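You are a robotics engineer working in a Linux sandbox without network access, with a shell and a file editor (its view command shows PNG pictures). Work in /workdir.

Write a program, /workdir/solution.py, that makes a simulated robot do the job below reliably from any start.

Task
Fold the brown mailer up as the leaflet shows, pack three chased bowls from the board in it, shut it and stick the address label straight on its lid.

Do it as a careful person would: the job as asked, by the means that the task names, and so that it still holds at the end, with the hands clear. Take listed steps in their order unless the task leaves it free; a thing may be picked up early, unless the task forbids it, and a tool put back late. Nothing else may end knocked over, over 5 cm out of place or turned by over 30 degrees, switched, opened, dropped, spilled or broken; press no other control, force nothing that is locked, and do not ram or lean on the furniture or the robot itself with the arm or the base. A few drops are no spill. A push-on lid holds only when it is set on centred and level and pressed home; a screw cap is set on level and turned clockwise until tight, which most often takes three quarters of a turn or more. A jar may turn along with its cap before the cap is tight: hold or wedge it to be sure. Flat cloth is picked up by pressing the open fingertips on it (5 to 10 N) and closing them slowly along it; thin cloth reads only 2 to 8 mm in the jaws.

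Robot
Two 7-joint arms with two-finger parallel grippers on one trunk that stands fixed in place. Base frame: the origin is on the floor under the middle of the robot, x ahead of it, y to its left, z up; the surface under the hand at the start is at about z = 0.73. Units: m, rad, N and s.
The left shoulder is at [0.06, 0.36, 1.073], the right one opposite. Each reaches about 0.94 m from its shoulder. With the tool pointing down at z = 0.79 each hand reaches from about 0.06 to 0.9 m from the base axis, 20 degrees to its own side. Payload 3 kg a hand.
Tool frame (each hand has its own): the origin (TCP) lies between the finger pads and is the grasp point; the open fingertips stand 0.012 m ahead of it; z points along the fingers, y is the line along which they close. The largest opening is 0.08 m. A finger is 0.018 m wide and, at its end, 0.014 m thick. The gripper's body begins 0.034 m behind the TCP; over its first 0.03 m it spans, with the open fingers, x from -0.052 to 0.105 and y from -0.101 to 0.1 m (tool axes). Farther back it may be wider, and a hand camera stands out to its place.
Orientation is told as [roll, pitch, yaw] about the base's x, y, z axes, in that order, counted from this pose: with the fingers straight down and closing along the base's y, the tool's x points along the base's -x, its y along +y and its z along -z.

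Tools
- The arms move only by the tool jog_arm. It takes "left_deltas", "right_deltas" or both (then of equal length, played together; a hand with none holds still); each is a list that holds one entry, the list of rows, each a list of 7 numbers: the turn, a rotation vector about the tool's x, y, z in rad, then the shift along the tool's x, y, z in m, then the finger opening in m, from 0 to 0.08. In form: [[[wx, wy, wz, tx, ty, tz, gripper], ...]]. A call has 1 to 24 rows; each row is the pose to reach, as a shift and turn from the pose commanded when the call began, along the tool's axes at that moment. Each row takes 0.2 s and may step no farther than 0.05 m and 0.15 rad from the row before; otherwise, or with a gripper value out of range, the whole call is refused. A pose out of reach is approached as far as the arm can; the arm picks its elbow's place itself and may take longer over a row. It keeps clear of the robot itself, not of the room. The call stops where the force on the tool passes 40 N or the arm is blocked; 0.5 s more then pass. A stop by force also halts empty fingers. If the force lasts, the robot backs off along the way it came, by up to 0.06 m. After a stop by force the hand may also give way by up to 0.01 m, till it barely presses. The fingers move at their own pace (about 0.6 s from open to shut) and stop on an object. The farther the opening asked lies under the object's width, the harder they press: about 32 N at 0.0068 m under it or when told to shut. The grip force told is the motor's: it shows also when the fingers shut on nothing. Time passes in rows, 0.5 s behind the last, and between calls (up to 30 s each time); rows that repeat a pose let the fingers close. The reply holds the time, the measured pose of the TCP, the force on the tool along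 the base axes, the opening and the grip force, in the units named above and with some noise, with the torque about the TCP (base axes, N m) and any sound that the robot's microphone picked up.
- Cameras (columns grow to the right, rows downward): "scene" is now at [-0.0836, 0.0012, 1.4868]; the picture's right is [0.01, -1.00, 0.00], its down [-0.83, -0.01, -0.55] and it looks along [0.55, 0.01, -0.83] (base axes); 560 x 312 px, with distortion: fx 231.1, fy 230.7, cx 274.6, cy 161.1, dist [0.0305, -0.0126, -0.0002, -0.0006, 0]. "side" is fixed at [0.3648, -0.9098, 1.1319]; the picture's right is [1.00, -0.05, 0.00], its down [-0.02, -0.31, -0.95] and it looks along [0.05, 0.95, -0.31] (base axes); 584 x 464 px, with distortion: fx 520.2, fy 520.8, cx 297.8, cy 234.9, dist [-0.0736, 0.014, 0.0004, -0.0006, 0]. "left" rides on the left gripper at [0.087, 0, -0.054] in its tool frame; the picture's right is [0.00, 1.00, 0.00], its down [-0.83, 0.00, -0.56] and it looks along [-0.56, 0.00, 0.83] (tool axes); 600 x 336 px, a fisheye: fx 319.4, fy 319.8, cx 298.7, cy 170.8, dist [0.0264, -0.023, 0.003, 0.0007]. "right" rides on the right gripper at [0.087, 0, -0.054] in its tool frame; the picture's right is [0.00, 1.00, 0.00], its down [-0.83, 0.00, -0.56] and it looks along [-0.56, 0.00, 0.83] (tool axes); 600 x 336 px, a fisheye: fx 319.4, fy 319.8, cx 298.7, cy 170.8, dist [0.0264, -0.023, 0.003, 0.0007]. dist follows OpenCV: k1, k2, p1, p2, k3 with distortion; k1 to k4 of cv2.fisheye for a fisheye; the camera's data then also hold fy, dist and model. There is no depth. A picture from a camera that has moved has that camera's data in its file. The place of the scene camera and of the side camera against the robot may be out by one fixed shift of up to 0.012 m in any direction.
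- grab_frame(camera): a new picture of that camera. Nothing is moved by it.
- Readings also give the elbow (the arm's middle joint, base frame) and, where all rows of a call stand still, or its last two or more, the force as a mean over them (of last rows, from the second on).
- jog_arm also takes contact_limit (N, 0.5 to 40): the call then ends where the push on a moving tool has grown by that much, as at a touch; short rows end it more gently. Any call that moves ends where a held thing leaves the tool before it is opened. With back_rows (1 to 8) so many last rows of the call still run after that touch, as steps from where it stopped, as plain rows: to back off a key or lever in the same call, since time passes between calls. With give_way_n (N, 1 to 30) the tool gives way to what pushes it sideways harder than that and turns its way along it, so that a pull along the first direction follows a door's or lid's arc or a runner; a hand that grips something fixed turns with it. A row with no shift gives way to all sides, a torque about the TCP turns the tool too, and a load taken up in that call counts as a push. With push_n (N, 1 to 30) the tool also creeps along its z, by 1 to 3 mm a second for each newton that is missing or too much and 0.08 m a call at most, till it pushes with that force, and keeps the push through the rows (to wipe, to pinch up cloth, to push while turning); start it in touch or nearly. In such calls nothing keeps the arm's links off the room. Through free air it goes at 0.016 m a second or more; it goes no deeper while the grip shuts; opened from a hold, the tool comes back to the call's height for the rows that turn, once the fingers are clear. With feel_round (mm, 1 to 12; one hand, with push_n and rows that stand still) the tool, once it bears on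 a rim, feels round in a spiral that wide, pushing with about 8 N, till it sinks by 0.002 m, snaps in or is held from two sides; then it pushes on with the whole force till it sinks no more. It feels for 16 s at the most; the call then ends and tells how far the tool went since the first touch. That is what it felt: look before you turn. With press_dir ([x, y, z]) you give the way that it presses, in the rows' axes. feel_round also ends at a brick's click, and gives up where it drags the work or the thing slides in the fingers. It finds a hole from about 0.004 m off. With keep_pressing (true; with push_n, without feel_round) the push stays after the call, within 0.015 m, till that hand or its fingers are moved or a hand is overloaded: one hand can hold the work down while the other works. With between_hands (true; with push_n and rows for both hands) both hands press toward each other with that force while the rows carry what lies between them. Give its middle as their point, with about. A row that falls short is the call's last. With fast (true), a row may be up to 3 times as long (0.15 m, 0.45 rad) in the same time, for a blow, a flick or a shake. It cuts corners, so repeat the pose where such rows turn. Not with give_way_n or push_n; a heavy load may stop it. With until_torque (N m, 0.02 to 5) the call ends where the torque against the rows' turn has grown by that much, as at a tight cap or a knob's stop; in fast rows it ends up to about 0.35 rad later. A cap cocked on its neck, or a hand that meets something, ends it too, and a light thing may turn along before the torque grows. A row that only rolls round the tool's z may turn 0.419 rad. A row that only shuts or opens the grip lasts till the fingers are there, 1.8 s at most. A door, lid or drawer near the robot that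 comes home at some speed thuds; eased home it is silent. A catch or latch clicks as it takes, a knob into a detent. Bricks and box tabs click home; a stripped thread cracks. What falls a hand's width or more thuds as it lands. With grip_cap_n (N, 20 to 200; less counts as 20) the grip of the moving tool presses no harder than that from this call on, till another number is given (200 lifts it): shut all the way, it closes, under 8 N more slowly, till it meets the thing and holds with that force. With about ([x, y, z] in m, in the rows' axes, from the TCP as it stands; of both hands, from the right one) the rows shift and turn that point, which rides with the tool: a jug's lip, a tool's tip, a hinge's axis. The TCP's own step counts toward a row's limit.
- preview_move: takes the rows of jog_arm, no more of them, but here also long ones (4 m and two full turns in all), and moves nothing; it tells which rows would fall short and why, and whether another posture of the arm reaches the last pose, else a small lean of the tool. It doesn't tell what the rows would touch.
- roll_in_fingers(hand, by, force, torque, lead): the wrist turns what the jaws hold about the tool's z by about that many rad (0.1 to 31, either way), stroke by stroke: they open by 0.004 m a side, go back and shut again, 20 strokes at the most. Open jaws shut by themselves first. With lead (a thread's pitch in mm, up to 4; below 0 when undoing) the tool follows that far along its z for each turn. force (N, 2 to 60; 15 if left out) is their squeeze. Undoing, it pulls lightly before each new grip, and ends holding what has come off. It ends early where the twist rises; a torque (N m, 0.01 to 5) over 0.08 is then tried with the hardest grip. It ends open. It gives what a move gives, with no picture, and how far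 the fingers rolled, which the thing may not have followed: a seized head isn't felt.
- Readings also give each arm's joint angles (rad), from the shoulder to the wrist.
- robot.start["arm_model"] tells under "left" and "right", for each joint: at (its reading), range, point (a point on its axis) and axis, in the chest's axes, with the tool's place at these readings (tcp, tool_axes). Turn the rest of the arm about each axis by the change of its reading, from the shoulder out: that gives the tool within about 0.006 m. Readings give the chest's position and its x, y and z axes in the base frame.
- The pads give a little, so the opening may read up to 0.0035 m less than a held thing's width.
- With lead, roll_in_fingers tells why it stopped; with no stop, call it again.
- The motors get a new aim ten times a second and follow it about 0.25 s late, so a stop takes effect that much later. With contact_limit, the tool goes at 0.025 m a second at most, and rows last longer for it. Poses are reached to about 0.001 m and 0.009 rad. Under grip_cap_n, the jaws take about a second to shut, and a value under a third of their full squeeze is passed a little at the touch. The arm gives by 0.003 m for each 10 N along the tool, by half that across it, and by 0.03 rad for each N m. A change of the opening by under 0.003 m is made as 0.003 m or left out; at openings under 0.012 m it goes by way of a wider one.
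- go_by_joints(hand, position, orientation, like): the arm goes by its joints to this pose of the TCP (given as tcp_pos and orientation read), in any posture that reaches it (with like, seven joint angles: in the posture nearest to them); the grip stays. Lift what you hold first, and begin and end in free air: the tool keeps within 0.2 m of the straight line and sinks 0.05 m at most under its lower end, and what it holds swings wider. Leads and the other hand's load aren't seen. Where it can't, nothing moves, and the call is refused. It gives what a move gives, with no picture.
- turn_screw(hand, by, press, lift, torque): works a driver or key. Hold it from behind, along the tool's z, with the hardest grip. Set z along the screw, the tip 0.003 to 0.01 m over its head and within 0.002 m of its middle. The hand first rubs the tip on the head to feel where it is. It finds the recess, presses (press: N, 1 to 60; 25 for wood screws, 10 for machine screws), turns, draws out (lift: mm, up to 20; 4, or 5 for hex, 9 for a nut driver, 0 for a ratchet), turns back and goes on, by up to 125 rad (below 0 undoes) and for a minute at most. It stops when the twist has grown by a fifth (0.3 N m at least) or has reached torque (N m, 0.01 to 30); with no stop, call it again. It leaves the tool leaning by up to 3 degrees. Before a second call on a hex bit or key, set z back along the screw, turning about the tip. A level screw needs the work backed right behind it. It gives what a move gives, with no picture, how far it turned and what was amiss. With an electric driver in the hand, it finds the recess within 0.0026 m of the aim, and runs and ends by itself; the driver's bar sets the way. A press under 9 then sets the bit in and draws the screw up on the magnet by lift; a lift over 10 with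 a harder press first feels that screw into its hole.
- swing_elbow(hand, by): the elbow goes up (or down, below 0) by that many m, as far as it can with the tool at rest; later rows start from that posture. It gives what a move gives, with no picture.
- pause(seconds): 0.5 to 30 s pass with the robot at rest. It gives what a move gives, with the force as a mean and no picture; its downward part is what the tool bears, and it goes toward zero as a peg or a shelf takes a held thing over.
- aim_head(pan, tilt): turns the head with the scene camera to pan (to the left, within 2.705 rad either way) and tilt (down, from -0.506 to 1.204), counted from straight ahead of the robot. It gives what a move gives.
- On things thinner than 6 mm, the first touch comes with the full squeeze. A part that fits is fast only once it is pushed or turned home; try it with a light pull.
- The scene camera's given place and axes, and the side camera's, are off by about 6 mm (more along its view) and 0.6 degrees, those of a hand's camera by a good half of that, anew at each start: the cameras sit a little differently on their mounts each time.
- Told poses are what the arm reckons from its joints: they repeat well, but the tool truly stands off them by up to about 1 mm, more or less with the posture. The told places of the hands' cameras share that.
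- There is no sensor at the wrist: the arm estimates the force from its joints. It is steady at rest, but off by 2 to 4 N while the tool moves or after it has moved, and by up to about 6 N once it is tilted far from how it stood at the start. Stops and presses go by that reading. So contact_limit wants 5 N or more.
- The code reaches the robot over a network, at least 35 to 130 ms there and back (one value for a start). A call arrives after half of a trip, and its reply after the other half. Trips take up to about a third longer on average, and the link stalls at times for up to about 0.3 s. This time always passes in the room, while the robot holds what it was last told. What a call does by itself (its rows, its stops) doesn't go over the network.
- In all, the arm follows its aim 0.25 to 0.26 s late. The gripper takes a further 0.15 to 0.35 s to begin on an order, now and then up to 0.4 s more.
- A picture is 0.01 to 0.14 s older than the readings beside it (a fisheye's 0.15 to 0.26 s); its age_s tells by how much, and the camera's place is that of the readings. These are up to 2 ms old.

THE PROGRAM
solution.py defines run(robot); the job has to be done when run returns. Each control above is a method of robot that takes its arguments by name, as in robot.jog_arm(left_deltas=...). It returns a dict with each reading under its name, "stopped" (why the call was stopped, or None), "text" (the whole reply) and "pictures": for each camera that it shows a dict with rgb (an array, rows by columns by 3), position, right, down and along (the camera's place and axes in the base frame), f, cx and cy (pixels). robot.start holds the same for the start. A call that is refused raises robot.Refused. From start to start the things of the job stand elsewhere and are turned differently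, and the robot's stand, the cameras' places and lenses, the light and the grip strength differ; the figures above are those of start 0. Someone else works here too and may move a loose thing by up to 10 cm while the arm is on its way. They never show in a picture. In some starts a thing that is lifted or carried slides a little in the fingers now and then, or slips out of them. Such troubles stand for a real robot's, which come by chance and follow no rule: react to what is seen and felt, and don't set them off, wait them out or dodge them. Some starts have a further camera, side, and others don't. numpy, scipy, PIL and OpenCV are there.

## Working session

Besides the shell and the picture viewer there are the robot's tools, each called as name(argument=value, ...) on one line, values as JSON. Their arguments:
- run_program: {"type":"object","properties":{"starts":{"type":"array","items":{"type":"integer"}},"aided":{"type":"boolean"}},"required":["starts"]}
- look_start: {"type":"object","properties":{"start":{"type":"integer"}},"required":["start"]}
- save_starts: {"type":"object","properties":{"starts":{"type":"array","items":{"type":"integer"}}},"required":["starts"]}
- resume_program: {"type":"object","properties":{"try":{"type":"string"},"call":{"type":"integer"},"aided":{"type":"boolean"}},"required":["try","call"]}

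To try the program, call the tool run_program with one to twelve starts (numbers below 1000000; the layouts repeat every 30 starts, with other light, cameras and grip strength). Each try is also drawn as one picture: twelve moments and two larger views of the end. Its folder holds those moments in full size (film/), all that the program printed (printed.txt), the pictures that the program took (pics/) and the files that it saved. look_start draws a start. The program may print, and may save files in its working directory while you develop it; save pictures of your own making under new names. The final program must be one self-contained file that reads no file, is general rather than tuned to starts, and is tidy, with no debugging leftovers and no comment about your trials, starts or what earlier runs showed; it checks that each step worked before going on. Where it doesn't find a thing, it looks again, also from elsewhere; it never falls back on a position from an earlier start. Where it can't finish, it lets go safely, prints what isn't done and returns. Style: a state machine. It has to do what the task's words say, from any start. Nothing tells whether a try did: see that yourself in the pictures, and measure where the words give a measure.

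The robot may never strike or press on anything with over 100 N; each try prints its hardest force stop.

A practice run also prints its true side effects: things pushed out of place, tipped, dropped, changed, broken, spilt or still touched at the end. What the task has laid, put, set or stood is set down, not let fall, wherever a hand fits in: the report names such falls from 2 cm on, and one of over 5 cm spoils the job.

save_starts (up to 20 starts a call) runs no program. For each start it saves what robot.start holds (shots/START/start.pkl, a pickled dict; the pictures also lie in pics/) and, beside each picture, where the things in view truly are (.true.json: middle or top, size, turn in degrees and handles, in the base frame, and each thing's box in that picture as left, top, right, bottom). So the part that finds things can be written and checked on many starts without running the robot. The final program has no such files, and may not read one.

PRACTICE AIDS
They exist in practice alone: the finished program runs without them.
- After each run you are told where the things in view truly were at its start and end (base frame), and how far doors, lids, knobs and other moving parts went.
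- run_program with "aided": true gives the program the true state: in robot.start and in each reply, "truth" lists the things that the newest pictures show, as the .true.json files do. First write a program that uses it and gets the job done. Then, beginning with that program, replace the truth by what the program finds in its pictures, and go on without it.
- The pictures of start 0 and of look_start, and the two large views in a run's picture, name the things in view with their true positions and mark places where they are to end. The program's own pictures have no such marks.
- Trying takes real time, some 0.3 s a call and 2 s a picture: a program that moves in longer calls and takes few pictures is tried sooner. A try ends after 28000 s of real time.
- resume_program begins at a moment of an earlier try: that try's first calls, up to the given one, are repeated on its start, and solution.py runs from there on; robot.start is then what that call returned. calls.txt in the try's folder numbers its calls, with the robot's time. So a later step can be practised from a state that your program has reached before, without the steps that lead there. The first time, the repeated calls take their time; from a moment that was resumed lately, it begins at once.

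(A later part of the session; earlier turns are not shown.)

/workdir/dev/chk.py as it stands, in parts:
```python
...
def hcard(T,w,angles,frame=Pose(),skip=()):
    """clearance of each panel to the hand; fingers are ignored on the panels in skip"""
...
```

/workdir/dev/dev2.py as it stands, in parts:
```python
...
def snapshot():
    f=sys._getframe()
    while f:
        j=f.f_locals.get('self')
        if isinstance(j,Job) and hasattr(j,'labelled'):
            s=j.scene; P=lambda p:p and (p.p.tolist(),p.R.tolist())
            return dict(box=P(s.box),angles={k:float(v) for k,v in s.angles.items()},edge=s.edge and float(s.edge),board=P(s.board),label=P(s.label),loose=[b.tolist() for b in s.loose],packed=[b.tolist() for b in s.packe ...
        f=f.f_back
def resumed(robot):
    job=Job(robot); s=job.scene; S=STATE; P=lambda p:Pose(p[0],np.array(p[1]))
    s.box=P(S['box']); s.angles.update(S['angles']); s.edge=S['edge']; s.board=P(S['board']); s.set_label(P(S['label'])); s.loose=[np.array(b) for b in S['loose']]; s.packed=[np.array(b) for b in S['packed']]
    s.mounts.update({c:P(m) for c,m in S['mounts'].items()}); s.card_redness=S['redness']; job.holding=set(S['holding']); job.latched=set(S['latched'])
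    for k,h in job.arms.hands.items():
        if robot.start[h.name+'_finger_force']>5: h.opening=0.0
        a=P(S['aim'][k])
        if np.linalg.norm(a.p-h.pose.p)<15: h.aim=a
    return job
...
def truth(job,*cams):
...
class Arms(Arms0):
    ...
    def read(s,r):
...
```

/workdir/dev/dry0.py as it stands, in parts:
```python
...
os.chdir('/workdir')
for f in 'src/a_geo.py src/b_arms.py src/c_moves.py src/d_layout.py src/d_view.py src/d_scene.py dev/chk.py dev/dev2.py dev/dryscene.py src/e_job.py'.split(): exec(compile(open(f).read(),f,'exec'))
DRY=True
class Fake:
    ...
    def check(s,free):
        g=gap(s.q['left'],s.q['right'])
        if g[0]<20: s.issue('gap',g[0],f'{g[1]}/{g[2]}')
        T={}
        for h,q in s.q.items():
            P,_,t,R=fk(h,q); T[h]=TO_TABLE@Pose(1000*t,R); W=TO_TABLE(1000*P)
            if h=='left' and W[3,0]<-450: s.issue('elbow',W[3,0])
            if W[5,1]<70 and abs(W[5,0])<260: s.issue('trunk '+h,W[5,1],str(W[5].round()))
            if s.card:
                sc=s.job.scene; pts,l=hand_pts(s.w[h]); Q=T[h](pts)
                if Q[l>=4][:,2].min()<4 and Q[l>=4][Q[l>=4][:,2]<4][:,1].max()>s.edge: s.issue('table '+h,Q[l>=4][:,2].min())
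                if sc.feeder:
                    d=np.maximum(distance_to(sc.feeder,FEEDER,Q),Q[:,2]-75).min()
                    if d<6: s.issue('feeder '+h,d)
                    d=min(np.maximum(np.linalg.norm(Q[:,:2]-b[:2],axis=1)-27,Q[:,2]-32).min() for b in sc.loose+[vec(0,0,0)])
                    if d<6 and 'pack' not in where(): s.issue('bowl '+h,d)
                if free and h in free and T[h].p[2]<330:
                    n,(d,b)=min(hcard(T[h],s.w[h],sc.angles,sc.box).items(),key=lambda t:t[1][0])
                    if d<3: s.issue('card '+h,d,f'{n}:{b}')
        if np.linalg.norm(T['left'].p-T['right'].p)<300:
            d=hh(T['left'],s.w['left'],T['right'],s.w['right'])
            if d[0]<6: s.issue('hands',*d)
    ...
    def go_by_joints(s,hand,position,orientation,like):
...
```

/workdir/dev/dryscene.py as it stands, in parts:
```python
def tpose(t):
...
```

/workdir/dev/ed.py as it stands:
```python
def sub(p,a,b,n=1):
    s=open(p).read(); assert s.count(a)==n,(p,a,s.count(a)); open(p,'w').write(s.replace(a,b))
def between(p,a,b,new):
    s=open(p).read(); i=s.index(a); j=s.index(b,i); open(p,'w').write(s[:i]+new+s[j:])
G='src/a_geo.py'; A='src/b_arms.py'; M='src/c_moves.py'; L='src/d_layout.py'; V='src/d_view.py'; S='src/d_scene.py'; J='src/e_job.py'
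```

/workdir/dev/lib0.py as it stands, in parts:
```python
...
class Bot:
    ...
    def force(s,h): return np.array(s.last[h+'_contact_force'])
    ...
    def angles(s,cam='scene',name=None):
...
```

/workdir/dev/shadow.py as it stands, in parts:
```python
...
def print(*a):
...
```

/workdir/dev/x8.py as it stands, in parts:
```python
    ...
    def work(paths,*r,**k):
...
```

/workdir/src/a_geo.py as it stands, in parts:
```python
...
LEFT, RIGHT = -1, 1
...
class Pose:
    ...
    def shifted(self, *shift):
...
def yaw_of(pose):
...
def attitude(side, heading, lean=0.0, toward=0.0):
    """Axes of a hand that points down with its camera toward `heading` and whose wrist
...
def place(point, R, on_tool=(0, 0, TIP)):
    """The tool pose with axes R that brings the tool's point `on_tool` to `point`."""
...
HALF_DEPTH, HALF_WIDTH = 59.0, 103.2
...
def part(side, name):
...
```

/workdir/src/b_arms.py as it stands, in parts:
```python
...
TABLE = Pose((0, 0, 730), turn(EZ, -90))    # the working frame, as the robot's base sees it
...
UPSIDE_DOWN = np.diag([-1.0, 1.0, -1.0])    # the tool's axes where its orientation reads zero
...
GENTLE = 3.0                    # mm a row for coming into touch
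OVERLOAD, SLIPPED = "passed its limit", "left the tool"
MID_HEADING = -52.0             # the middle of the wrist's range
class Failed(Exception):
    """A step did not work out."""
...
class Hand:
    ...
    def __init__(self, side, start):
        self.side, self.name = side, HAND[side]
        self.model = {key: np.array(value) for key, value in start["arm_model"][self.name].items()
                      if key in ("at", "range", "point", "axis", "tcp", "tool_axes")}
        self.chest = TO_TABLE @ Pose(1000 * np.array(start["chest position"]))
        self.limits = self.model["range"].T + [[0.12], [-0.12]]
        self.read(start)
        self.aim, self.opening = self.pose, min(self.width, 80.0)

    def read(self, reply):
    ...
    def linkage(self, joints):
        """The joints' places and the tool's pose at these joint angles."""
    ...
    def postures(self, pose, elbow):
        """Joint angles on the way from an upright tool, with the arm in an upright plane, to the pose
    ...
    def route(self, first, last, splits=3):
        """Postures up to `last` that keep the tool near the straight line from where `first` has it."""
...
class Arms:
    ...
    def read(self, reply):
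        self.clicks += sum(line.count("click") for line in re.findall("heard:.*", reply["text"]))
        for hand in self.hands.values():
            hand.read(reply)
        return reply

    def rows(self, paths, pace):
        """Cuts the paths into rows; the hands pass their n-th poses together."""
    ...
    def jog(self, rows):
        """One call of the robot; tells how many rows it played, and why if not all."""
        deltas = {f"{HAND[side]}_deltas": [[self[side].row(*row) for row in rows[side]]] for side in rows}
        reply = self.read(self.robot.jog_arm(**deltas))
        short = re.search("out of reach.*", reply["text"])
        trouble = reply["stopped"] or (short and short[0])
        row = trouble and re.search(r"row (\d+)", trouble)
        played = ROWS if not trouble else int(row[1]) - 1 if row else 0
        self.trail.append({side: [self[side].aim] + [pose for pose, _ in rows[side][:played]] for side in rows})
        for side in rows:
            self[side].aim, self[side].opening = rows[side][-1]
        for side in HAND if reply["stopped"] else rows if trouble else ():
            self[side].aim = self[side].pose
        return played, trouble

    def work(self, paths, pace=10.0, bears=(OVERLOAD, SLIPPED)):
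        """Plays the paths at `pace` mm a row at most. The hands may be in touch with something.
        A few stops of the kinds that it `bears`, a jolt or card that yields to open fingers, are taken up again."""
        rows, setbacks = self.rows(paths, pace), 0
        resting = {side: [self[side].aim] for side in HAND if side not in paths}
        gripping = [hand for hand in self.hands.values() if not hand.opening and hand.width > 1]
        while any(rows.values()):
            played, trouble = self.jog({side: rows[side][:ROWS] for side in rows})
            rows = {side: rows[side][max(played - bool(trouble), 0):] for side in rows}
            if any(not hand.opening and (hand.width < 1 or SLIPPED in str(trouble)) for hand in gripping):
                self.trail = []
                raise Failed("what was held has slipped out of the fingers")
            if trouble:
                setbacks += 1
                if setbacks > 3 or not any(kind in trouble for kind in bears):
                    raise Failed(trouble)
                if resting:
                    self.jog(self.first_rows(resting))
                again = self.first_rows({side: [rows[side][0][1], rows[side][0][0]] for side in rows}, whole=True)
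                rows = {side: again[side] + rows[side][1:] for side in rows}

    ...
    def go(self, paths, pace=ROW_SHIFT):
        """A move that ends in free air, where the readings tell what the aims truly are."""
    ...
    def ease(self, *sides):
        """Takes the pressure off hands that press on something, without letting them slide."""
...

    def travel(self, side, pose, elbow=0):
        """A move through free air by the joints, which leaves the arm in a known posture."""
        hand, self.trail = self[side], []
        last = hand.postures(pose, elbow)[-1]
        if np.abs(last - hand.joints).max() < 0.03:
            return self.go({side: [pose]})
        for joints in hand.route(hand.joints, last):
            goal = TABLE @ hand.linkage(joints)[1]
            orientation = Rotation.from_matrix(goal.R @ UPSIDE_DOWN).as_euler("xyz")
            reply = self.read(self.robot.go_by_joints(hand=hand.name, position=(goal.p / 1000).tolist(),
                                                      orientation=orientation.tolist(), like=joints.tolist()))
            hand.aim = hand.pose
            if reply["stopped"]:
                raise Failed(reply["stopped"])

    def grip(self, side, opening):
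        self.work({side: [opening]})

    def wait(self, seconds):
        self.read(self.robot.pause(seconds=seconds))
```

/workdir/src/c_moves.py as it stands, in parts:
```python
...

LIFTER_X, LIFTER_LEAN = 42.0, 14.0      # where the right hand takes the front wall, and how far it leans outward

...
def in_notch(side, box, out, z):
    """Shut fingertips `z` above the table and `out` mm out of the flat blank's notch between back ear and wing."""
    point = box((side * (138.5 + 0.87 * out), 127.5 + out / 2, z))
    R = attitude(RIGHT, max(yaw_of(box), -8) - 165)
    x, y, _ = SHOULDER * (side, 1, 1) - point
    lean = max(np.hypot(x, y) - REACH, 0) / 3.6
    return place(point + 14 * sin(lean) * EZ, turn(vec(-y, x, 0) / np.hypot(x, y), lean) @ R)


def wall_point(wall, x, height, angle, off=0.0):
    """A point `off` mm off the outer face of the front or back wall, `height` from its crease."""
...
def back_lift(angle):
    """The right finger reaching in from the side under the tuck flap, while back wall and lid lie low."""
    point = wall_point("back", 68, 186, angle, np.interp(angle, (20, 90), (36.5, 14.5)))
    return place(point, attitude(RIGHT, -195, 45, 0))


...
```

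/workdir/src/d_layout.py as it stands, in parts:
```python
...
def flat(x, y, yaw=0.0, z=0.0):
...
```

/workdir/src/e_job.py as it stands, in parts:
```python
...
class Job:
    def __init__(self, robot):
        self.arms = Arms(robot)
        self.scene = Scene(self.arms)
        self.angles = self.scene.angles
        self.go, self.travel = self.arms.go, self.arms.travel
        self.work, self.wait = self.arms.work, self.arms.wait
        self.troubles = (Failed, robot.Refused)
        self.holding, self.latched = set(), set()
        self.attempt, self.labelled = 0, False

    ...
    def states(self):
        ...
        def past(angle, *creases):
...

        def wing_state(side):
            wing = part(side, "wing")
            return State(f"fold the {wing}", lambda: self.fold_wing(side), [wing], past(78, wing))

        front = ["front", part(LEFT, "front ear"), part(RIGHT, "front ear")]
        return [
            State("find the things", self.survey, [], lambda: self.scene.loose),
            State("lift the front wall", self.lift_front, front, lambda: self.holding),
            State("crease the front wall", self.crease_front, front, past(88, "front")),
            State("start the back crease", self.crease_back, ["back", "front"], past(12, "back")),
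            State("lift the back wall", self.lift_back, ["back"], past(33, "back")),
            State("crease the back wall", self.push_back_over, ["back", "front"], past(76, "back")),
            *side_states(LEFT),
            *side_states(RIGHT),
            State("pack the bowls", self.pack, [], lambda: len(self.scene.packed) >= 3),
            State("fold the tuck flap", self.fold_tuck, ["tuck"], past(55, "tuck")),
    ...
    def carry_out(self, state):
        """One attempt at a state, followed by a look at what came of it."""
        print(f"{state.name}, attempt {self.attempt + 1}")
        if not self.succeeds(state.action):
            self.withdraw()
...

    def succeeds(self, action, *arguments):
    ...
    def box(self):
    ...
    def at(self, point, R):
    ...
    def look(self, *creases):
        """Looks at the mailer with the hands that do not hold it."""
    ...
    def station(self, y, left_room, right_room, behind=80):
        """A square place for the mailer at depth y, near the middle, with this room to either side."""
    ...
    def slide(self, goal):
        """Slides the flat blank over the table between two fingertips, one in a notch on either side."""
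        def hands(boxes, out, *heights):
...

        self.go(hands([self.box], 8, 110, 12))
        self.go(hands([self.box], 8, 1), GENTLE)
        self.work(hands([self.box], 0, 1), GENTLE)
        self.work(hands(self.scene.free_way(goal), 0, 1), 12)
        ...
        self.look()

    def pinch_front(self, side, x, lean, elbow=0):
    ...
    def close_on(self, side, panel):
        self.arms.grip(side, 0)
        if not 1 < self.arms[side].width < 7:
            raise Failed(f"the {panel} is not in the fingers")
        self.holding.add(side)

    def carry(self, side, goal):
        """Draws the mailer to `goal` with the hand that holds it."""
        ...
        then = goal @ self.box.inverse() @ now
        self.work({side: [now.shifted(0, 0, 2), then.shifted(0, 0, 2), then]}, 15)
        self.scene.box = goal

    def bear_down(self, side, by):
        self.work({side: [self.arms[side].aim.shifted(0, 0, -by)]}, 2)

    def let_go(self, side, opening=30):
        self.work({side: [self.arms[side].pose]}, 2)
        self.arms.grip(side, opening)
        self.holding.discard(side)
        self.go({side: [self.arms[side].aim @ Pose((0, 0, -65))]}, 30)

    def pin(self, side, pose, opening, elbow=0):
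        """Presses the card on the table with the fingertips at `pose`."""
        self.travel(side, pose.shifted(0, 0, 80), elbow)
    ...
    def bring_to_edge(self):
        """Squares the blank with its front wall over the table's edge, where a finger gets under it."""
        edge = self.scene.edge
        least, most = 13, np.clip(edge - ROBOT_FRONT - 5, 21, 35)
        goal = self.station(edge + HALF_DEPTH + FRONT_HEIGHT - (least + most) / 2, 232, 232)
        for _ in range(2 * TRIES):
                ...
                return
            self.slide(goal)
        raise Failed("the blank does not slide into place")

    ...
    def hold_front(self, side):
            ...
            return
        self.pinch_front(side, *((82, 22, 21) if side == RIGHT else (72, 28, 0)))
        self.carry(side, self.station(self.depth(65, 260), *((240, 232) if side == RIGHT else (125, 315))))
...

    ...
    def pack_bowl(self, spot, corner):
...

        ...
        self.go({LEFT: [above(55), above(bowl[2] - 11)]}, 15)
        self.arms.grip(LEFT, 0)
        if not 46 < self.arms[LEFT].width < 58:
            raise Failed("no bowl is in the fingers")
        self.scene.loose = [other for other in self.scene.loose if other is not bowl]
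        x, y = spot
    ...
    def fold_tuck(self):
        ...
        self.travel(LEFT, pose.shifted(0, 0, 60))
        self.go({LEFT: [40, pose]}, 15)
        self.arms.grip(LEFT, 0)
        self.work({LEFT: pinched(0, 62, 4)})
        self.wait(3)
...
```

```bash
cd /workdir; cat runs/084_start21/out.txt | cut -c1-300
```

```text
lifted 279.8 [-79. 560.   2.] 1.0 0 [-0.4 -0.7 -1.4] [-274.8  560.5   35.1] [115.5 603.5 220.8]
after 281.5 [-79. 560.   2.] 1.0 0 [-0.4 -1.3 -0.8] [-274.9  560.6   35.1] [147.4 757.1 195.9]
later 283.1 [-79. 560.   2.] 1.0 0 [-0.3 -1.4 -0.7] [-274.9  560.4   35.1] [147.5 757.  195.9]
later 284.7 [-79. 560.   2.] 1.0 0 [-0.3 -1.3 -0.8] [-274.9  560.4   35.1] [147.5 757.  195.9]
later 286.3 [-79. 560.   2.] 1.0 0 [-0.3 -1.4 -0.8] [-274.9  560.4   35.1] [147.5 757.  195.9]
later 287.9 [-79. 560.   2.] 1.0 0 [-0.4 -1.4 -0.7] [-274.9  560.4   35.1] [147.5 757.  195.9]
```

```bash
cd /workdir && cat > dev/x9.py <<'E'
def run(robot):
    job=resumed(robot); a=job.arms
    def tr(tag):
        T=truth(job,'scene'); b=tpose(T['box']); print(tag,a.reply['time'],b.p,round(yaw_of(b),1),a[LEFT].force,a[LEFT].pose.p); job.scene.box=flat(b.p[0],b.p[1],yaw_of(b))
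    a.go({LEFT:[a[LEFT].pose.shifted(0,0,20)]}); tr('lifted')
    for k in range(6):
        pose=job.at((-198+k%3-1,k%2,-4),attitude(LEFT,0))
        try:
            a.go({LEFT:[50,pose.shifted(0,0,16)]},20); a.work({LEFT:[pose]},GENTLE); job.bear_down(LEFT,np.clip((16-a[LEFT].force[2])/2.5,-2,3))
            F=[]
            for _ in range(8): a.wait(2); F.append(a[LEFT].force)
            print(np.array(F).T)
        except Failed as t: print(t)
        tr(f'pin {k}')
        a.ease(LEFT); a.go({LEFT:[a[LEFT].pose.shifted(0,0,20)]})
E
dev/res 082_start21 279 x9.py
```

```text
try 082_start21 call 151 t 279.0 push_back_over:7<succeeds:2
```

resume_program(try="082_start21", call=151, aided=true)

```text
start 21: the program ran to its end; ended at 438 s after 88 calls; force stops 1, the hardest at 77 N; side effects: none; picture: runs/085_start21/film.png
truly, at the start (base frame, m): brown mailer middle [0.616, 0.13, 0.731], turned -79.0 degrees; chased bowl middle [0.662, 0.46, 0.751], turned -77.0 degrees; brown mailer inside top [0.62, 0.131, 0.733], turned -79.0 degrees; chased bowl middle [0.755, 0.482, 0.751], turned -77.0 degrees; chased bowl middle [0.847, 0.503, 0.751], turned -77.0 degrees; address label middle [0.7, -0.219, 0.805], turned -83.0 degrees; brown mailer right outer wall middle [0.641, 0.003, 0.731], turned to -0.0 degrees (shut 90.0, open 0.0); brown mailer right wall top middle [0.647, -0.026, 0.731], turned to 0.0 degrees (shut 90.0, open 0.0); brown mailer right inner wall middle [0.653, -0.055, 0.731], turned to 0.0 degrees (shut 90.0, open 0.0); brown mailer right back ear middle [0.723, 0.024, 0.731], turned to 0.0 degrees (shut 90.0, open 0.0); brown mailer left inner wall middle [0.579, 0.316, 0.731], turned to 0.0 degrees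 (shut 90.0, open 0.0); brown mailer right front ear middle [0.558, -0.009, 0.731], turned to -0.0 degrees (shut 90.0, open 0.0); brown mailer left wall top middle [0.585, 0.287, 0.731], turned to 0.0 degrees (shut 90.0, open 0.0); brown mailer left front ear middle [0.509, 0.237, 0.731], turned to -0.0 degrees (shut 90.0, open 0.0); brown mailer back wall middle [0.7, 0.147, 0.731], turned to -0.0 degrees (shut 90.0, open 0.0); brown mailer right lid wing middle [0.806, 0.055, 0.731], turned to 0.0 degrees (shut 90.0, open 0.0)
truly, at the end (base frame, m): brown mailer middle [0.53, 0.081, 0.732], turned -101.0 degrees; chased bowl middle [0.662, 0.46, 0.751], turned -77.0 degrees; brown mailer inside top [0.534, 0.08, 0.733], turned -101.0 degrees; chased bowl middle [0.755, 0.482, 0.751], turned -77.0 degrees; chased bowl middle [0.847, 0.503, 0.751], turned -77.0 degrees; address label middle [0.7, -0.219, 0.805], turned -83.0 degrees; brown mailer left inner wall middle [0.565, 0.267, 0.731], turned to 0.2 degrees (shut 90.0, open 0.0); brown mailer left wall top middle [0.56, 0.238, 0.732], turned to -0.2 degrees (shut 90.0, open 0.0); brown mailer left outer wall middle [0.554, 0.208, 0.732], turned to 0.0 degrees (shut 90.0, open 0.0); brown mailer left back ear middle [0.629, 0.19, 0.749], turned to 1.0 degrees (shut 90.0, open 0.0); brown mailer left front ear middle [0.482, 0.215, 0.756], turned to -27.8 degrees (shut 90.0, open 0.0); brown mailer right lid wing middle [0.646, -0.055, 0.81], turned to -1.3 degrees (shut 90.0, open 0.0); brown mailer left lid wing middle [0.687, 0.164, 0.81], turned to 1.2 degrees (shut 90.0, open 0.0); brown mailer front wall middle [0.471, 0.092, 0.758], turned to 88.7 degrees (shut 90.0, open 0.0); brown mailer right back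 ear middle [0.582, -0.057, 0.749], turned to 0.4 degrees (shut 90.0, open 0.0); brown mailer back wall middle [0.607, 0.066, 0.75], turned to 44.3 degrees (shut 90.0, open 0.0)
truly, parts that move: brown mailer right outer wall turns from 90 (shut) to 0 (open) degrees: -0 at the start, -0 to -0 on the way, -0 at the end; brown mailer right wall top turns from 90 (shut) to 0 (open) degrees: 0 at the start, 0 to 0 on the way, 0 at the end; brown mailer right inner wall turns from 90 (shut) to 0 (open) degrees: 0 at the start, 0 to 0 on the way, 0 at the end; brown mailer right back ear turns from 90 (shut) to 0 (open) degrees: 0 at the start, 0 to 0.5 on the way, 0.4 at the end; brown mailer left inner wall turns from 90 (shut) to 0 (open) degrees: 0 at the start, 0 to 0.3 on the way, 0.2 at the end; brown mailer right front ear turns from 90 (shut) to 0 (open) degrees: -0 at the start, -0 to -0 on the way, -0 at the end; brown mailer left wall top turns from 90 (shut) to 0 (open) degrees: 0 at the start, -0.3 to 0 on the way, -0.2 at the end; brown mailer left front ear turns from 90 (shut) to 0 (open) degrees: -0 at the start, -27.9 to -0 on the way, -27.8 at the end
```

```bash
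cd /workdir; cat runs/085_start21/out.txt | cut -c1-300
```

```text
lifted 279.8 [-79. 560.   2.] 1.0 [-0.4 -0.7 -1.4] [-274.8  560.5   35.1]
   !! stopped in row 6 (left hand): the force on the tool passed its limit at 77 N (the readings are from after the stop); the commanded t=282 
[[-1.3 -1.1 -1.1 -1.2 -1.2 -1.1 -1.1 -1.2]
 [-4.3 -4.2 -4.2 -4.2 -4.2 -4.2 -4.2 -4.1]
 [15.5 15.4 15.5 15.5 15.4 15.4 15.4 15.5]]
pin 0 305.5 [-80. 530.   2.] -10.0 [-1.2 -4.1 15.5] [-277.7  557.1   14.7]
[[-2.4 -2.4 -2.3 -2.2 -2.3 -2.3 -2.3 -2.3]
 [-5.2 -5.2 -5.3 -5.1 -5.2 -5.1 -5.1 -5.1]
 [15.4 15.4 15.4 15.4 15.4 15.4 15.4 15.4]]
pin 1 331.7 [-80. 530.   2.] -10.0 [-2.3 -5.1 15.4] [-274.6  565.8   14.7]
[[ 1.4  1.5  1.6  1.5  1.4  1.5  1.4  1.5]
 [-4.6 -4.6 -4.6 -4.5 -4.6 -4.6 -4.5 -4.5]
 [14.5 14.6 14.6 14.7 14.5 14.7 14.6 14.7]]
pin 2 357.7 [-80. 530.   2.] -10.0 [ 1.5 -4.5 14.7] [-273.5  565.1   14.8]
[[-2.  -2.  -2.  -2.  -2.  -2.  -1.9 -1.9]
 [-6.2 -6.2 -6.2 -6.1 -6.2 -6.1 -6.2 -6.2]
 [16.3 16.3 16.3 16.2 16.3 16.3 16.2 16.1]]
pin 3 383.8 [-81. 530.   2.] -10.0 [-1.9 -6.2 16.1] [-276.4  566.2   14.8]
[[-1.8 -1.9 -1.8 -1.7 -1.8 -1.7 -1.8 -1.7]
 [-4.4 -4.4 -4.3 -4.3 -4.4 -4.3 -4.4 -4.2]
 [15.2 15.2 15.1 15.2 15.2 15.2 15.2 15.1]]
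pin 4 409.9 [-81. 530.   2.] -11.0 [-1.7 -4.2 15.1] [-276.1  565.7   14.7]
[[-0.8 -0.8 -0.8 -0.7 -0.7 -0.9 -0.7 -0.6]
 [-7.3 -7.3 -7.2 -7.3 -7.2 -7.2 -7.2 -7.1]
 [16.2 16.  16.1 16.1 16.1 16.  16.1 16. ]]
pin 5 436.1 [-81. 530.   2.] -11.0 [-0.6 -7.1 16. ] [-274.3  569.4   14.9]
```

```bash
cd /workdir && cat > /tmp/e.py <<'E'
exec(open('dev/ed.py').read())
sub(A,'OVERLOAD, SLIPPED = "passed its limit", "left the tool"','OVERLOAD, SLIPPED = "passed its limit", "the held thing left"')
sub(A,'''        self.aim, self.opening = self.pose, min(self.width, 80.0)
''','''        self.aim, self.opening, self.grips = self.pose, min(self.width, 80.0), False
''')
sub(A,'''            self[side].aim, self[side].opening = rows[side][-1]
''','''            self[side].aim, self[side].opening = rows[side][-1]
            self[side].grips &= not self[side].opening
''')
sub(A,'''        gripping = [hand for hand in self.hands.values() if not hand.opening and hand.width > 1]
''','')
sub(A,'''            if any(not hand.opening and (hand.width < 1 or SLIPPED in str(trouble)) for hand in gripping):
                self.trail = []
                raise Failed("what was held has slipped out of the fingers")
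''','''            for hand in self.hands.values():
                if hand.grips and (hand.width < 1 or f"({hand.name} hand): {SLIPPED}" in str(trouble)):
                    hand.grips, self.trail = False, []
                    raise Failed("what was held has slipped out of the fingers")
''')
between(A,'    def travel(self','    def wait(','''    def travel(self, side, pose, elbow=0):
        """A move through free air that leaves the arm in a known posture."""
        posture, self.trail = self[side].postures(pose, elbow)[-1], []
        if np.abs(posture - self[side].joints).max() < 0.03 or not self.swing(side, posture):
            self.go({side: [pose]}, 30)
            if np.abs(posture - self[side].joints).max() > 0.3:
                self.swing(side, posture)

    def swing(self, side, posture):
        """Takes the arm to a posture by its joints; tells whether the robot found a way there."""
        hand = self[side]
        for joints in hand.route(hand.joints, posture):
            goal = TABLE @ hand.linkage(joints)[1]
            orientation = Rotation.from_matrix(goal.R @ UPSIDE_DOWN).as_euler("xyz")
            try:
                reply = self.read(self.robot.go_by_joints(hand=hand.name, position=(goal.p / 1000).tolist(),
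                                                          orientation=orientation.tolist(), like=joints.tolist()))
            except self.robot.Refused:
                return False
            hand.aim = hand.pose
            if reply["stopped"]:
                raise Failed(reply["stopped"])
        return True

    def grip(self, side, opening):
        self.work({side: [opening]})

    def seize(self, side, thing, thinnest, thickest):
        """Shuts the fingers on a thing; from then on every move watches that they keep it."""
        self.grip(side, 0)
        self.trail = []
        if not thinnest < self[side].width < thickest:
            raise Failed(f"the {thing} is not in the fingers")
        self[side].grips = True

''')
sub(M,'''point = box((side * (138.5 + 0.87 * out), 127.5 + out / 2, z))''','''point = box((side * (130.5 + 0.87 * out), 123.5 + out / 2, z))''')
sub(M,'''LIFTER_X, LIFTER_LEAN =''','''FRONT_HOLDS = {LEFT: (72, 28, 0), RIGHT: (82, 22, 21)}  # x, lean and elbow of a hand that holds the front wall
LIFTER_X, LIFTER_LEAN =''')
sub(J,'''        self.go(hands([self.box], 8, 110, 12))
        self.go(hands([self.box], 8, 1), GENTLE)
''','''        self.go(hands([self.box], 8, 110))
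        self.go(hands([self.box], 8, 12), 14)
        self.go(hands([self.box], 8, 1), GENTLE)
''')
sub(J,'''        self.arms.grip(side, 0)
        if not 1 < self.arms[side].width < 7:
            raise Failed(f"the {panel} is not in the fingers")
''','''        self.arms.seize(side, panel, 1, 11)
''')
sub(J,'''        self.arms.grip(side, 0)
        if not 6 < self.arms[side].width < 14:
            raise Failed("the side wall is not in the fingers")
''','''        self.arms.seize(side, "side wall", 6, 14)
''')
sub(J,'''        self.arms.grip(LEFT, 0)
        if not 46 < self.arms[LEFT].width < 58:
            raise Failed("no bowl is in the fingers")
''','''        self.arms.seize(LEFT, "bowl", 46, 58)
''')
sub(J,'''        self.go({LEFT: [40, pose]}, 15)
        self.arms.grip(LEFT, 0)
''','''        self.go({LEFT: [40, pose]}, 15)
        self.arms.seize(LEFT, "tuck flap", 1, 11)
''')
sub(J,'''        goal = self.station(edge + HALF_DEPTH''','''        aim = goal = self.station(edge + HALF_DEPTH''')
sub(J,'''            self.slide(goal)
''','''            self.slide(aim)
            x, y, _ = aim.p + np.clip(goal.p - self.box.p, -6, 6)
            aim = flat(x, y, yaw_of(aim) - np.clip(yaw_of(self.box), -2, 2))
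''')
sub(J,'''        """Squares the blank with its front wall over the table's edge, where a finger gets under it."""''','''        """Squares the blank with its front wall over the table's edge, where a finger gets under it.
        It has some play between the fingers, so each further slide aims past the goal by what was missing."""''')
sub(J,'''front, lambda: self.holding),''','''front, lambda: self.holding or past(38, "front")()),''')
sub(J,'''        self.work({side: [now.shifted(0, 0, 2), then.shifted(0, 0, 2), then]}, 15)
        self.scene.box = goal
''','''        self.work({side: [now.shifted(0, 0, 2), then.shifted(0, 0, 2), then]}, 15)
        self.scene.box = self.berth = goal

    def square_up(self):
        """Puts the open mailer back where it was last set down, if it has been knocked out of that place."""
        if not self.berth or self.holding or self.angles["front"] < 75 or self.angles["lid"] > 20:
            return
        if np.linalg.norm(self.berth.p - self.box.p) > 20 or abs(yaw_of(self.box)) > 6:
            side = LEFT if LEFT in self.latched or self.angles[part(LEFT, "outer")] < 15 else RIGHT
            self.pinch_front(side, *FRONT_HOLDS[side])
            self.carry(side, self.berth)
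            self.let_go(side)
            self.look()
''')
sub(J,'''*((82, 22, 21) if side == RIGHT else (72, 28, 0)))''','''*FRONT_HOLDS[side])''')
sub(J,'''        self.attempt, self.labelled = 0, False''','''        self.attempt, self.berth, self.labelled = 0, None, False''')
sub(J,'''        if not self.succeeds(state.action):''','''        if not (self.succeeds(self.square_up) and self.succeeds(state.action)):''')
s=open('dev/dev2.py').read()
s=s.replace("holding=list(j.holding),","holding=list(j.holding),berth=P(j.berth),").replace("job.holding=set(S['holding']);","job.holding=set(S['holding']); job.berth=P(S.get('berth') or S['box']);").replace("        a=P(S['aim'][k])","        h.grips=k in job.holding\n        a=P(S['aim'][k])")
open('dev/dev2.py','w').write(s)
E
python3 /tmp/e.py && cat > /tmp/sc.py <<'E'
exec(open('/workdir/dev/dry0.py').read())
import builtins; pr=builtins.print
for d in (186,194,200):
  for x in (68,60):
   for hd in (-195,-205,-215):
    for lean in (45,35):
        o=[]
        for a,true in ((19,22),(22,22),(30,30),(50,50),(75,75),(100,100)):
            T=place(wall_point("back",x,d,a,np.interp(a,(20,90),(36.5,14.5))),attitude(RIGHT,hd,lean,0))
            c=hcard(T,0,{'front':90,'back':true})
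            o.append(f"{c['right wing'][0]:.0f}/{c['tuck'][0]:.0f}{c['tuck'][1][:3]}")
        pr(d,x,hd,lean,*o)
E
python3 /tmp/sc.py
```

```text
186 68 -195 45 -7/-4bod 1/-6fin 9/-6fin 21/-5fin 26/-5fin 28/-3fin
186 68 -195 35 -3/-8bod 6/-8fin 13/-9fin 23/-7fin 26/-5fin 28/-2fin
186 68 -205 45 -3/-4bod 5/-8fin 12/-7fin 17/-6fin 28/-4fin 27/-3fin
186 68 -205 35 -0/-8bod 9/-8fin 13/-8fin 26/-8fin 28/-4fin 28/-2fin
186 68 -215 45 -1/-5bod 7/-9fin 5/-8fin 18/-6fin 29/-4fin 26/-2fin
186 68 -215 35 2/-8bod 3/-9fin 8/-8fin 26/-8fin 30/-4fin 26/-1fin
186 60 -195 45 -7/-9bod 0/-7fin 7/-9fin 18/-8fin 28/-6fin 33/-2fin
186 60 -195 35 -3/-13bod 5/-8fin 13/-7fin 25/-7fin 32/-6fin 33/-2fin
186 60 -205 45 -5/-10bod 3/-7fin 10/-9fin 14/-8fin 29/-6fin 32/-3fin
186 60 -205 35 0/-13bod 8/-8fin 10/-9fin 23/-9fin 34/-6fin 33/-1fin
186 60 -215 45 -1/-10bod 4/-7fin 3/-7fin 15/-7fin 29/-6fin 30/-1fin
186 60 -215 35 5/-13bod 1/-8fin 5/-9fin 24/-9fin 35/-6fin 31/-1fin
194 68 -195 45 -3/-3bod 5/-7fin 14/-7fin 28/-2fin 32/-4fin 34/-1tip
194 68 -195 35 -0/-6bod 10/-8fin 19/-9fin 31/-4fin 32/-5fin 34/-1tip
194 68 -205 45 0/-3bod 9/-8fin 18/-7fin 24/-2fin 34/-4fin 33/-0tip
194 68 -205 35 3/-6bod 13/-8fin 20/-9fin 33/-4fin 34/-5fin 33/-0tip
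194 68 -215 45 4/-3bod 13/-9fin 12/-8fin 25/-3fin 35/-5fin 31/-1tip
194 68 -215 35 7/-6bod 10/-8fin 15/-8fin 33/-4fin 35/-5fin 32/-1tip
194 60 -195 45 -5/-9bod 3/-7fin 12/-9fin 25/-8fin 36/-4fin 38/-2fin
194 60 -195 35 -1/-11bod 9/-8fin 17/-8fin 33/-8fin 37/-5fin 38/-2fin
194 60 -205 45 -2/-9bod 7/-7fin 16/-8fin 22/-7fin 37/-4fin 37/-2fin
194 60 -205 35 5/-11bod 13/-9fin 17/-8fin 30/-8fin 39/-5fin 37/-1fin
194 60 -215 45 5/-9bod 10/-7fin 9/-7fin 22/-7fin 36/-4fin 35/-1fin
194 60 -215 35 11/-11bod 7/-8fin 12/-8fin 30/-7fin 40/-5fin 35/-0fin
200 68 -195 45 -2/-2bod 8/-7fin 18/-6fin 33/-4fin 37/-1fin 38/-1tip
200 68 -195 35 2/-5bod 13/-8fin 22/-8fin 36/-4fin 37/-1fin 39/-1tip
200 68 -205 45 3/-2bod 13/-8fin 22/-6fin 30/-3fin 39/-1fin 37/-0tip
200 68 -205 35 6/-5bod 16/-8fin 26/-8fin 37/-4fin 39/-1fin 38/-0tip
200 68 -215 45 7/-2bod 17/-9fin 17/-6fin 30/-3fin 40/-1fin 35/-1tip
200 68 -215 35 12/-5bod 16/-8fin 20/-8fin 38/-4fin 40/-0tip 36/-1tip
200 60 -195 45 -2/-8bod 7/-7fin 16/-9fin 31/-5fin 41/-4fin 42/-1tip
200 60 -195 35 1/-9bod 12/-8fin 21/-8fin 38/-4fin 41/-4fin 43/-1tip
200 60 -205 45 1/-8bod 11/-7fin 20/-8fin 27/-4fin 42/-4fin 41/-1tip
200 60 -205 35 8/-9bod 17/-9fin 23/-8fin 36/-4fin 44/-3fin 41/-1tip
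200 60 -215 45 9/-8bod 15/-7fin 14/-7fin 27/-4fin 42/-4fin 38/-0tip
200 60 -215 35 15/-9bod 13/-8fin 18/-8fin 36/-4fin 44/-3fin 39/0tip
```

```bash
cd /workdir && cat > /tmp/e.py <<'E'
exec(open('dev/ed.py').read())
sub(M,'''wall_point("back", 68, 186,''','''wall_point("back", 68, 192,''')
sub(M,'''attitude(RIGHT, -195, 45, 0)''','''attitude(RIGHT, -202, 45, 0)''')
E
python3 /tmp/e.py; (python3 dev/dry2.py 0 0:215,1:465,2:313,3:315,4:265,5:314,6:415,7:365,8:265,9:465,10:365,11:265,12:414,13:415,14:266 > /tmp/a.txt 2>&1 & python3 dev/dry2.py 0 15:315,16:415,17:315,18:365,19:414,20:265,21:515,22:415,23:415,24:365,25:365,26:415,27:315,28:265,29:265 > /tmp/b.txt 2>&1; wait); cat /tmp/a.txt /tmp/b.txt | cut -c1-250
```

```text
== 0:215 t=30 
== 1:465 t=29 
== 2:313 t=32 
== 3:315 t=29 
== 4:265 t=30 
== 5:314 t=34 | limit right: 0 j7 @slide:8<brin
== 6:415 t=33 
== 7:365 t=36 
== 8:265 t=29 
== 9:465 t=31 
== 10:365 t=33 
== 11:265 t=29 
== 12:414 t=34 
== 13:415 t=35 
== 14:266 t=30 
== 15:315 t=35 
== 16:415 t=34 
== 17:315 t=31 
== 18:365 t=34 
== 19:414 t=33 
== 20:265 t=29 
== 21:515 t=31 
== 22:415 t=36 
== 23:415 t=34 
== 24:365 t=33 
== 25:365 t=34 
== 26:415 t=34 
== 27:315 t=30 
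== 28:265 t=30 
== 29:265 t=30 
```

```bash
cd /workdir && sed -i "s/if d<6: s.issue('feeder '+h,d)/if d<14: s.issue('feeder '+h,d)/" dev/dry0.py && (python3 dev/dry2.py 0 0:215,1:465,2:313,3:315,4:265,5:314,6:415,7:365,8:265,9:465,10:365,11:265,12:414,13:415,14:266 > /tmp/a.txt 2>&1 & python3 dev/dry2.py 0 15:315,16:415,17:315,18:365,19:414,20:265,21:515,22:415,23:415,24:365,25:365,26:415,27:315,28:265,29:265 > /tmp/b.txt 2>&1; wait); cat /tmp/a.txt /tmp/b.txt | grep '|' | cut -c1-250; (python3 dev/dry.py 0:215,14:266,17:315 card > /tmp/a.txt 2>&1 & python3 dev/dry.py 21:515,9:465,20:265 card > /tmp/b.txt 2>&1; wait);  cat /tmp/a.txt /tmp/b.txt | cut -c1-420
```

```text
== 5:314 t=34 | limit right: 0 j7 @slide:8<brin
== 17:315 t=31 | feeder right: 7  @slide:7<brin
== 0:215 t=840 calls=274 swings=118
  card right: -3 front:tip @let_go:4<crease_front:17 | -4 tuck:body @lift_back:8<succeeds:2 
  gap: 4 l6/fork @fold_ear:11<fold_ears:3 | 19 body/body @fold_tuck:9<succeeds:2 
  feeder right: 2  @raise_side:12<succeeds:2 | 10  @take_label:12<stick_label:3 
== 14:266 t=834 calls=272 swings=116
  card right: -3 front:tip @let_go:4<crease_front:17 | -4 tuck:body @lift_back:8<succeeds:2 
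  sinks: -24 right @rest:2<look:3 
  feeder right: 5  @raise_side:12<succeeds:2 | 10  @take_label:12<stick_label:3 
  gap: 19 body/body @fold_tuck:9<succeeds:2 
== 17:315 t=825 calls=272 swings=113
  feeder right: 7  @slide:7<bring_to_edge:10 | 2  @raise_side:12<succeeds:2 | 10  @take_label:12<stick_label:3 
  gap: 17 fork/l7 @lift_front:17<succeeds:2 | 19 body/body @fold_tuck:9<succeeds:2 
  card right: -3 front:tip @let_go:4<crease_front:17 | -4 tuck:body @lift_back:8<succeeds:2 
  sinks: -22 right @rest:2<look:3 
== 21:515 t=810 calls=273 swings=106
  card right: -3 front:tip @let_go:4<crease_front:17 | -4 tuck:body @lift_back:8<succeeds:2 
  limit left: 0 j7 @fold_ear:10<fold_ears:5 | 0 j6 @fold_tuck:9<succeeds:2 
  REACH left: -2 [ 1.7  1.1 -1.2  2.4  0.  -0.5 -0.4] @fold_tuck:9<succeeds:2 
  gap: 19 body/body @fold_tuck:9<succeeds:2 | 14 fork/body @shut:14<succeeds:2 
  feeder right: 12  @fold_wing:7<succeeds:2 | 10  @take_label:12<stick_label:3 
== 9:465 t=796 calls=274 swings=102
  card right: -3 front:tip @let_go:4<crease_front:17 | -4 tuck:body @lift_back:8<succeeds:2 
  gap: 19 body/body @fold_tuck:9<succeeds:2 
  feeder right: 10  @take_label:12<stick_label:3 
== 20:265 t=840 calls=272 swings=119
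  card right: -3 front:tip @let_go:4<crease_front:17 | -4 tuck:body @lift_back:8<succeeds:2 
  feeder right: 12  @raise_side:12<succeeds:2 | 10  @take_label:12<stick_label:3 
  gap: 19 body/body @fold_tuck:9<succeeds:2 
  sinks: -43 right @take_label:9<stick_label:3 
  bulge: -52 right @take_label:9<stick_label:3 
```

```bash
cd /workdir && (python3 dev/dry.py 1:465,2:313,3:315,4:265,5:314,6:415,7:365,8:265,10:365,11:265,12:414,13:415 card > /tmp/a.txt 2>&1 & python3 dev/dry.py 15:315,16:415,18:365,19:414,22:415,23:415,24:365,25:365,26:415,27:315,28:265,29:265 card > /tmp/b.txt 2>&1; wait);  cat /tmp/a.txt /tmp/b.txt | sed 's/ | 10  @take_label:12<stick_label:3//; s/ | 19 body.body @fold_tuck:9<succeeds:2//; s/<succeeds:2//g' | grep -v "card right: -3 front:tip @let_go:4<crease_front:17 | -4 tuck:body @lift_back:8 $" | grep -v "gap: 19 body/body @fold_tuck:9 $" | grep -v "feeder right: 10  @take_label:12<stick_label:3 $" | cut -c1-300
```

```text
== 1:465 t=806 calls=272 swings=106
== 2:313 t=836 calls=272 swings=117
  gap: 18 fork/l7 @lift_front:17 
  feeder right: 2  @raise_side:12 
  bulge: -202 right @take_label:9<stick_label:3 
  sinks: -153 right @take_label:9<stick_label:3 | -27 right @lay_label:4<stick_label:4 
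== 3:315 t=822 calls=272 swings=112
  gap: 17 fork/l7 @lift_front:17 
  sinks: -22 right @rest:2<look:3 
  feeder right: 4  @raise_side:12 
== 4:265 t=829 calls=274 swings=114
  sinks: -23 right @rest:2<look:3 | -49 right @take_label:9<stick_label:3 
  bulge: -59 right @take_label:9<stick_label:3 
== 5:314 t=835 calls=273 swings=117
  limit right: 0 j7 @slide:8<bring_to_edge:10 
  gap: 18 fork/l7 @lift_front:17 
  bowl left: 4  @raise_side:12 
  sinks: -40 right @rest:2<look:3 
  feeder right: 13  @raise_side:12 
== 6:415 t=814 calls=274 swings=109
  sinks: -22 right @rest:2<look:3 
== 7:365 t=825 calls=274 swings=112
  sinks: -22 right @rest:2<look:3 | -26 right @take_label:9<stick_label:3 
  feeder right: 12  @raise_side:12 
== 8:265 t=850 calls=272 swings=123
  sinks: -23 right @rest:2<look:3 | -153 right @take_label:9<stick_label:3 
  feeder right: 6  @raise_side:12 
  bulge: -203 right @take_label:9<stick_label:3 
== 10:365 t=820 calls=273 swings=111
  sinks: -22 right @rest:2<look:3 
  feeder right: 2  @raise_side:12 
== 11:265 t=831 calls=272 swings=115
  sinks: -24 right @rest:2<look:3 
  feeder right: 4  @raise_side:12 
== 12:414 t=818 calls=272 swings=110
  sinks: -24 right @rest:2<look:3 
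  feeder right: 13  @fold_wing:8 
== 13:415 t=812 calls=275 swings=108
  bowl left: 4  @raise_side:12 
  sinks: -24 right @rest:2<look:3 
== 15:315 t=826 calls=273 swings=112
  gap: 17 fork/l7 @lift_front:17 
  feeder right: 2  @raise_side:12 
== 16:415 t=811 calls=274 swings=107
== 18:365 t=817 calls=275 swings=110
  sinks: -22 right @rest:2<look:3 | -28 right @take_label:9<stick_label:3 
== 19:414 t=817 calls=274 swings=110
== 22:415 t=805 calls=276 swings=104
  sinks: -22 right @rest:2<look:3 
== 23:415 t=821 calls=274 swings=111
  sinks: -22 right @rest:2<look:3 | -35 right @take_label:9<stick_label:3 
== 24:365 t=836 calls=272 swings=119
  sinks: -22 right @rest:2<look:3 | -112 right @take_label:9<stick_label:3 
  bulge: -130 right @take_label:9<stick_label:3 
== 25:365 t=825 calls=273 swings=113
  feeder right: 12  @carry:4<hold_front:5 | 12  @bear_down:1<hold_front:6 | 12  @rest:2<look:3 | 12  @fold_ear:9<fold_ears:3 | 3  @raise_side:12 (+2)
  bowl left: 4  @raise_side:12 
  sinks: -30 right @rest:2<look:3 
== 26:415 t=821 calls=274 swings=111
  sinks: -22 right @rest:2<look:3 
== 27:315 t=832 calls=272 swings=116
  gap: 17 fork/l7 @lift_front:17 
  sinks: -40 right @rest:2<look:3 | -29 right @take_label:9<stick_label:3 
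  feeder right: 10  @raise_side:12 
== 28:265 t=832 calls=272 swings=115
  feeder right: 14  @let_go:4<fold_side:5 | 2  @raise_side:12 
== 29:265 t=829 calls=274 swings=114
  sinks: -21 right @rest:2<look:3 
```

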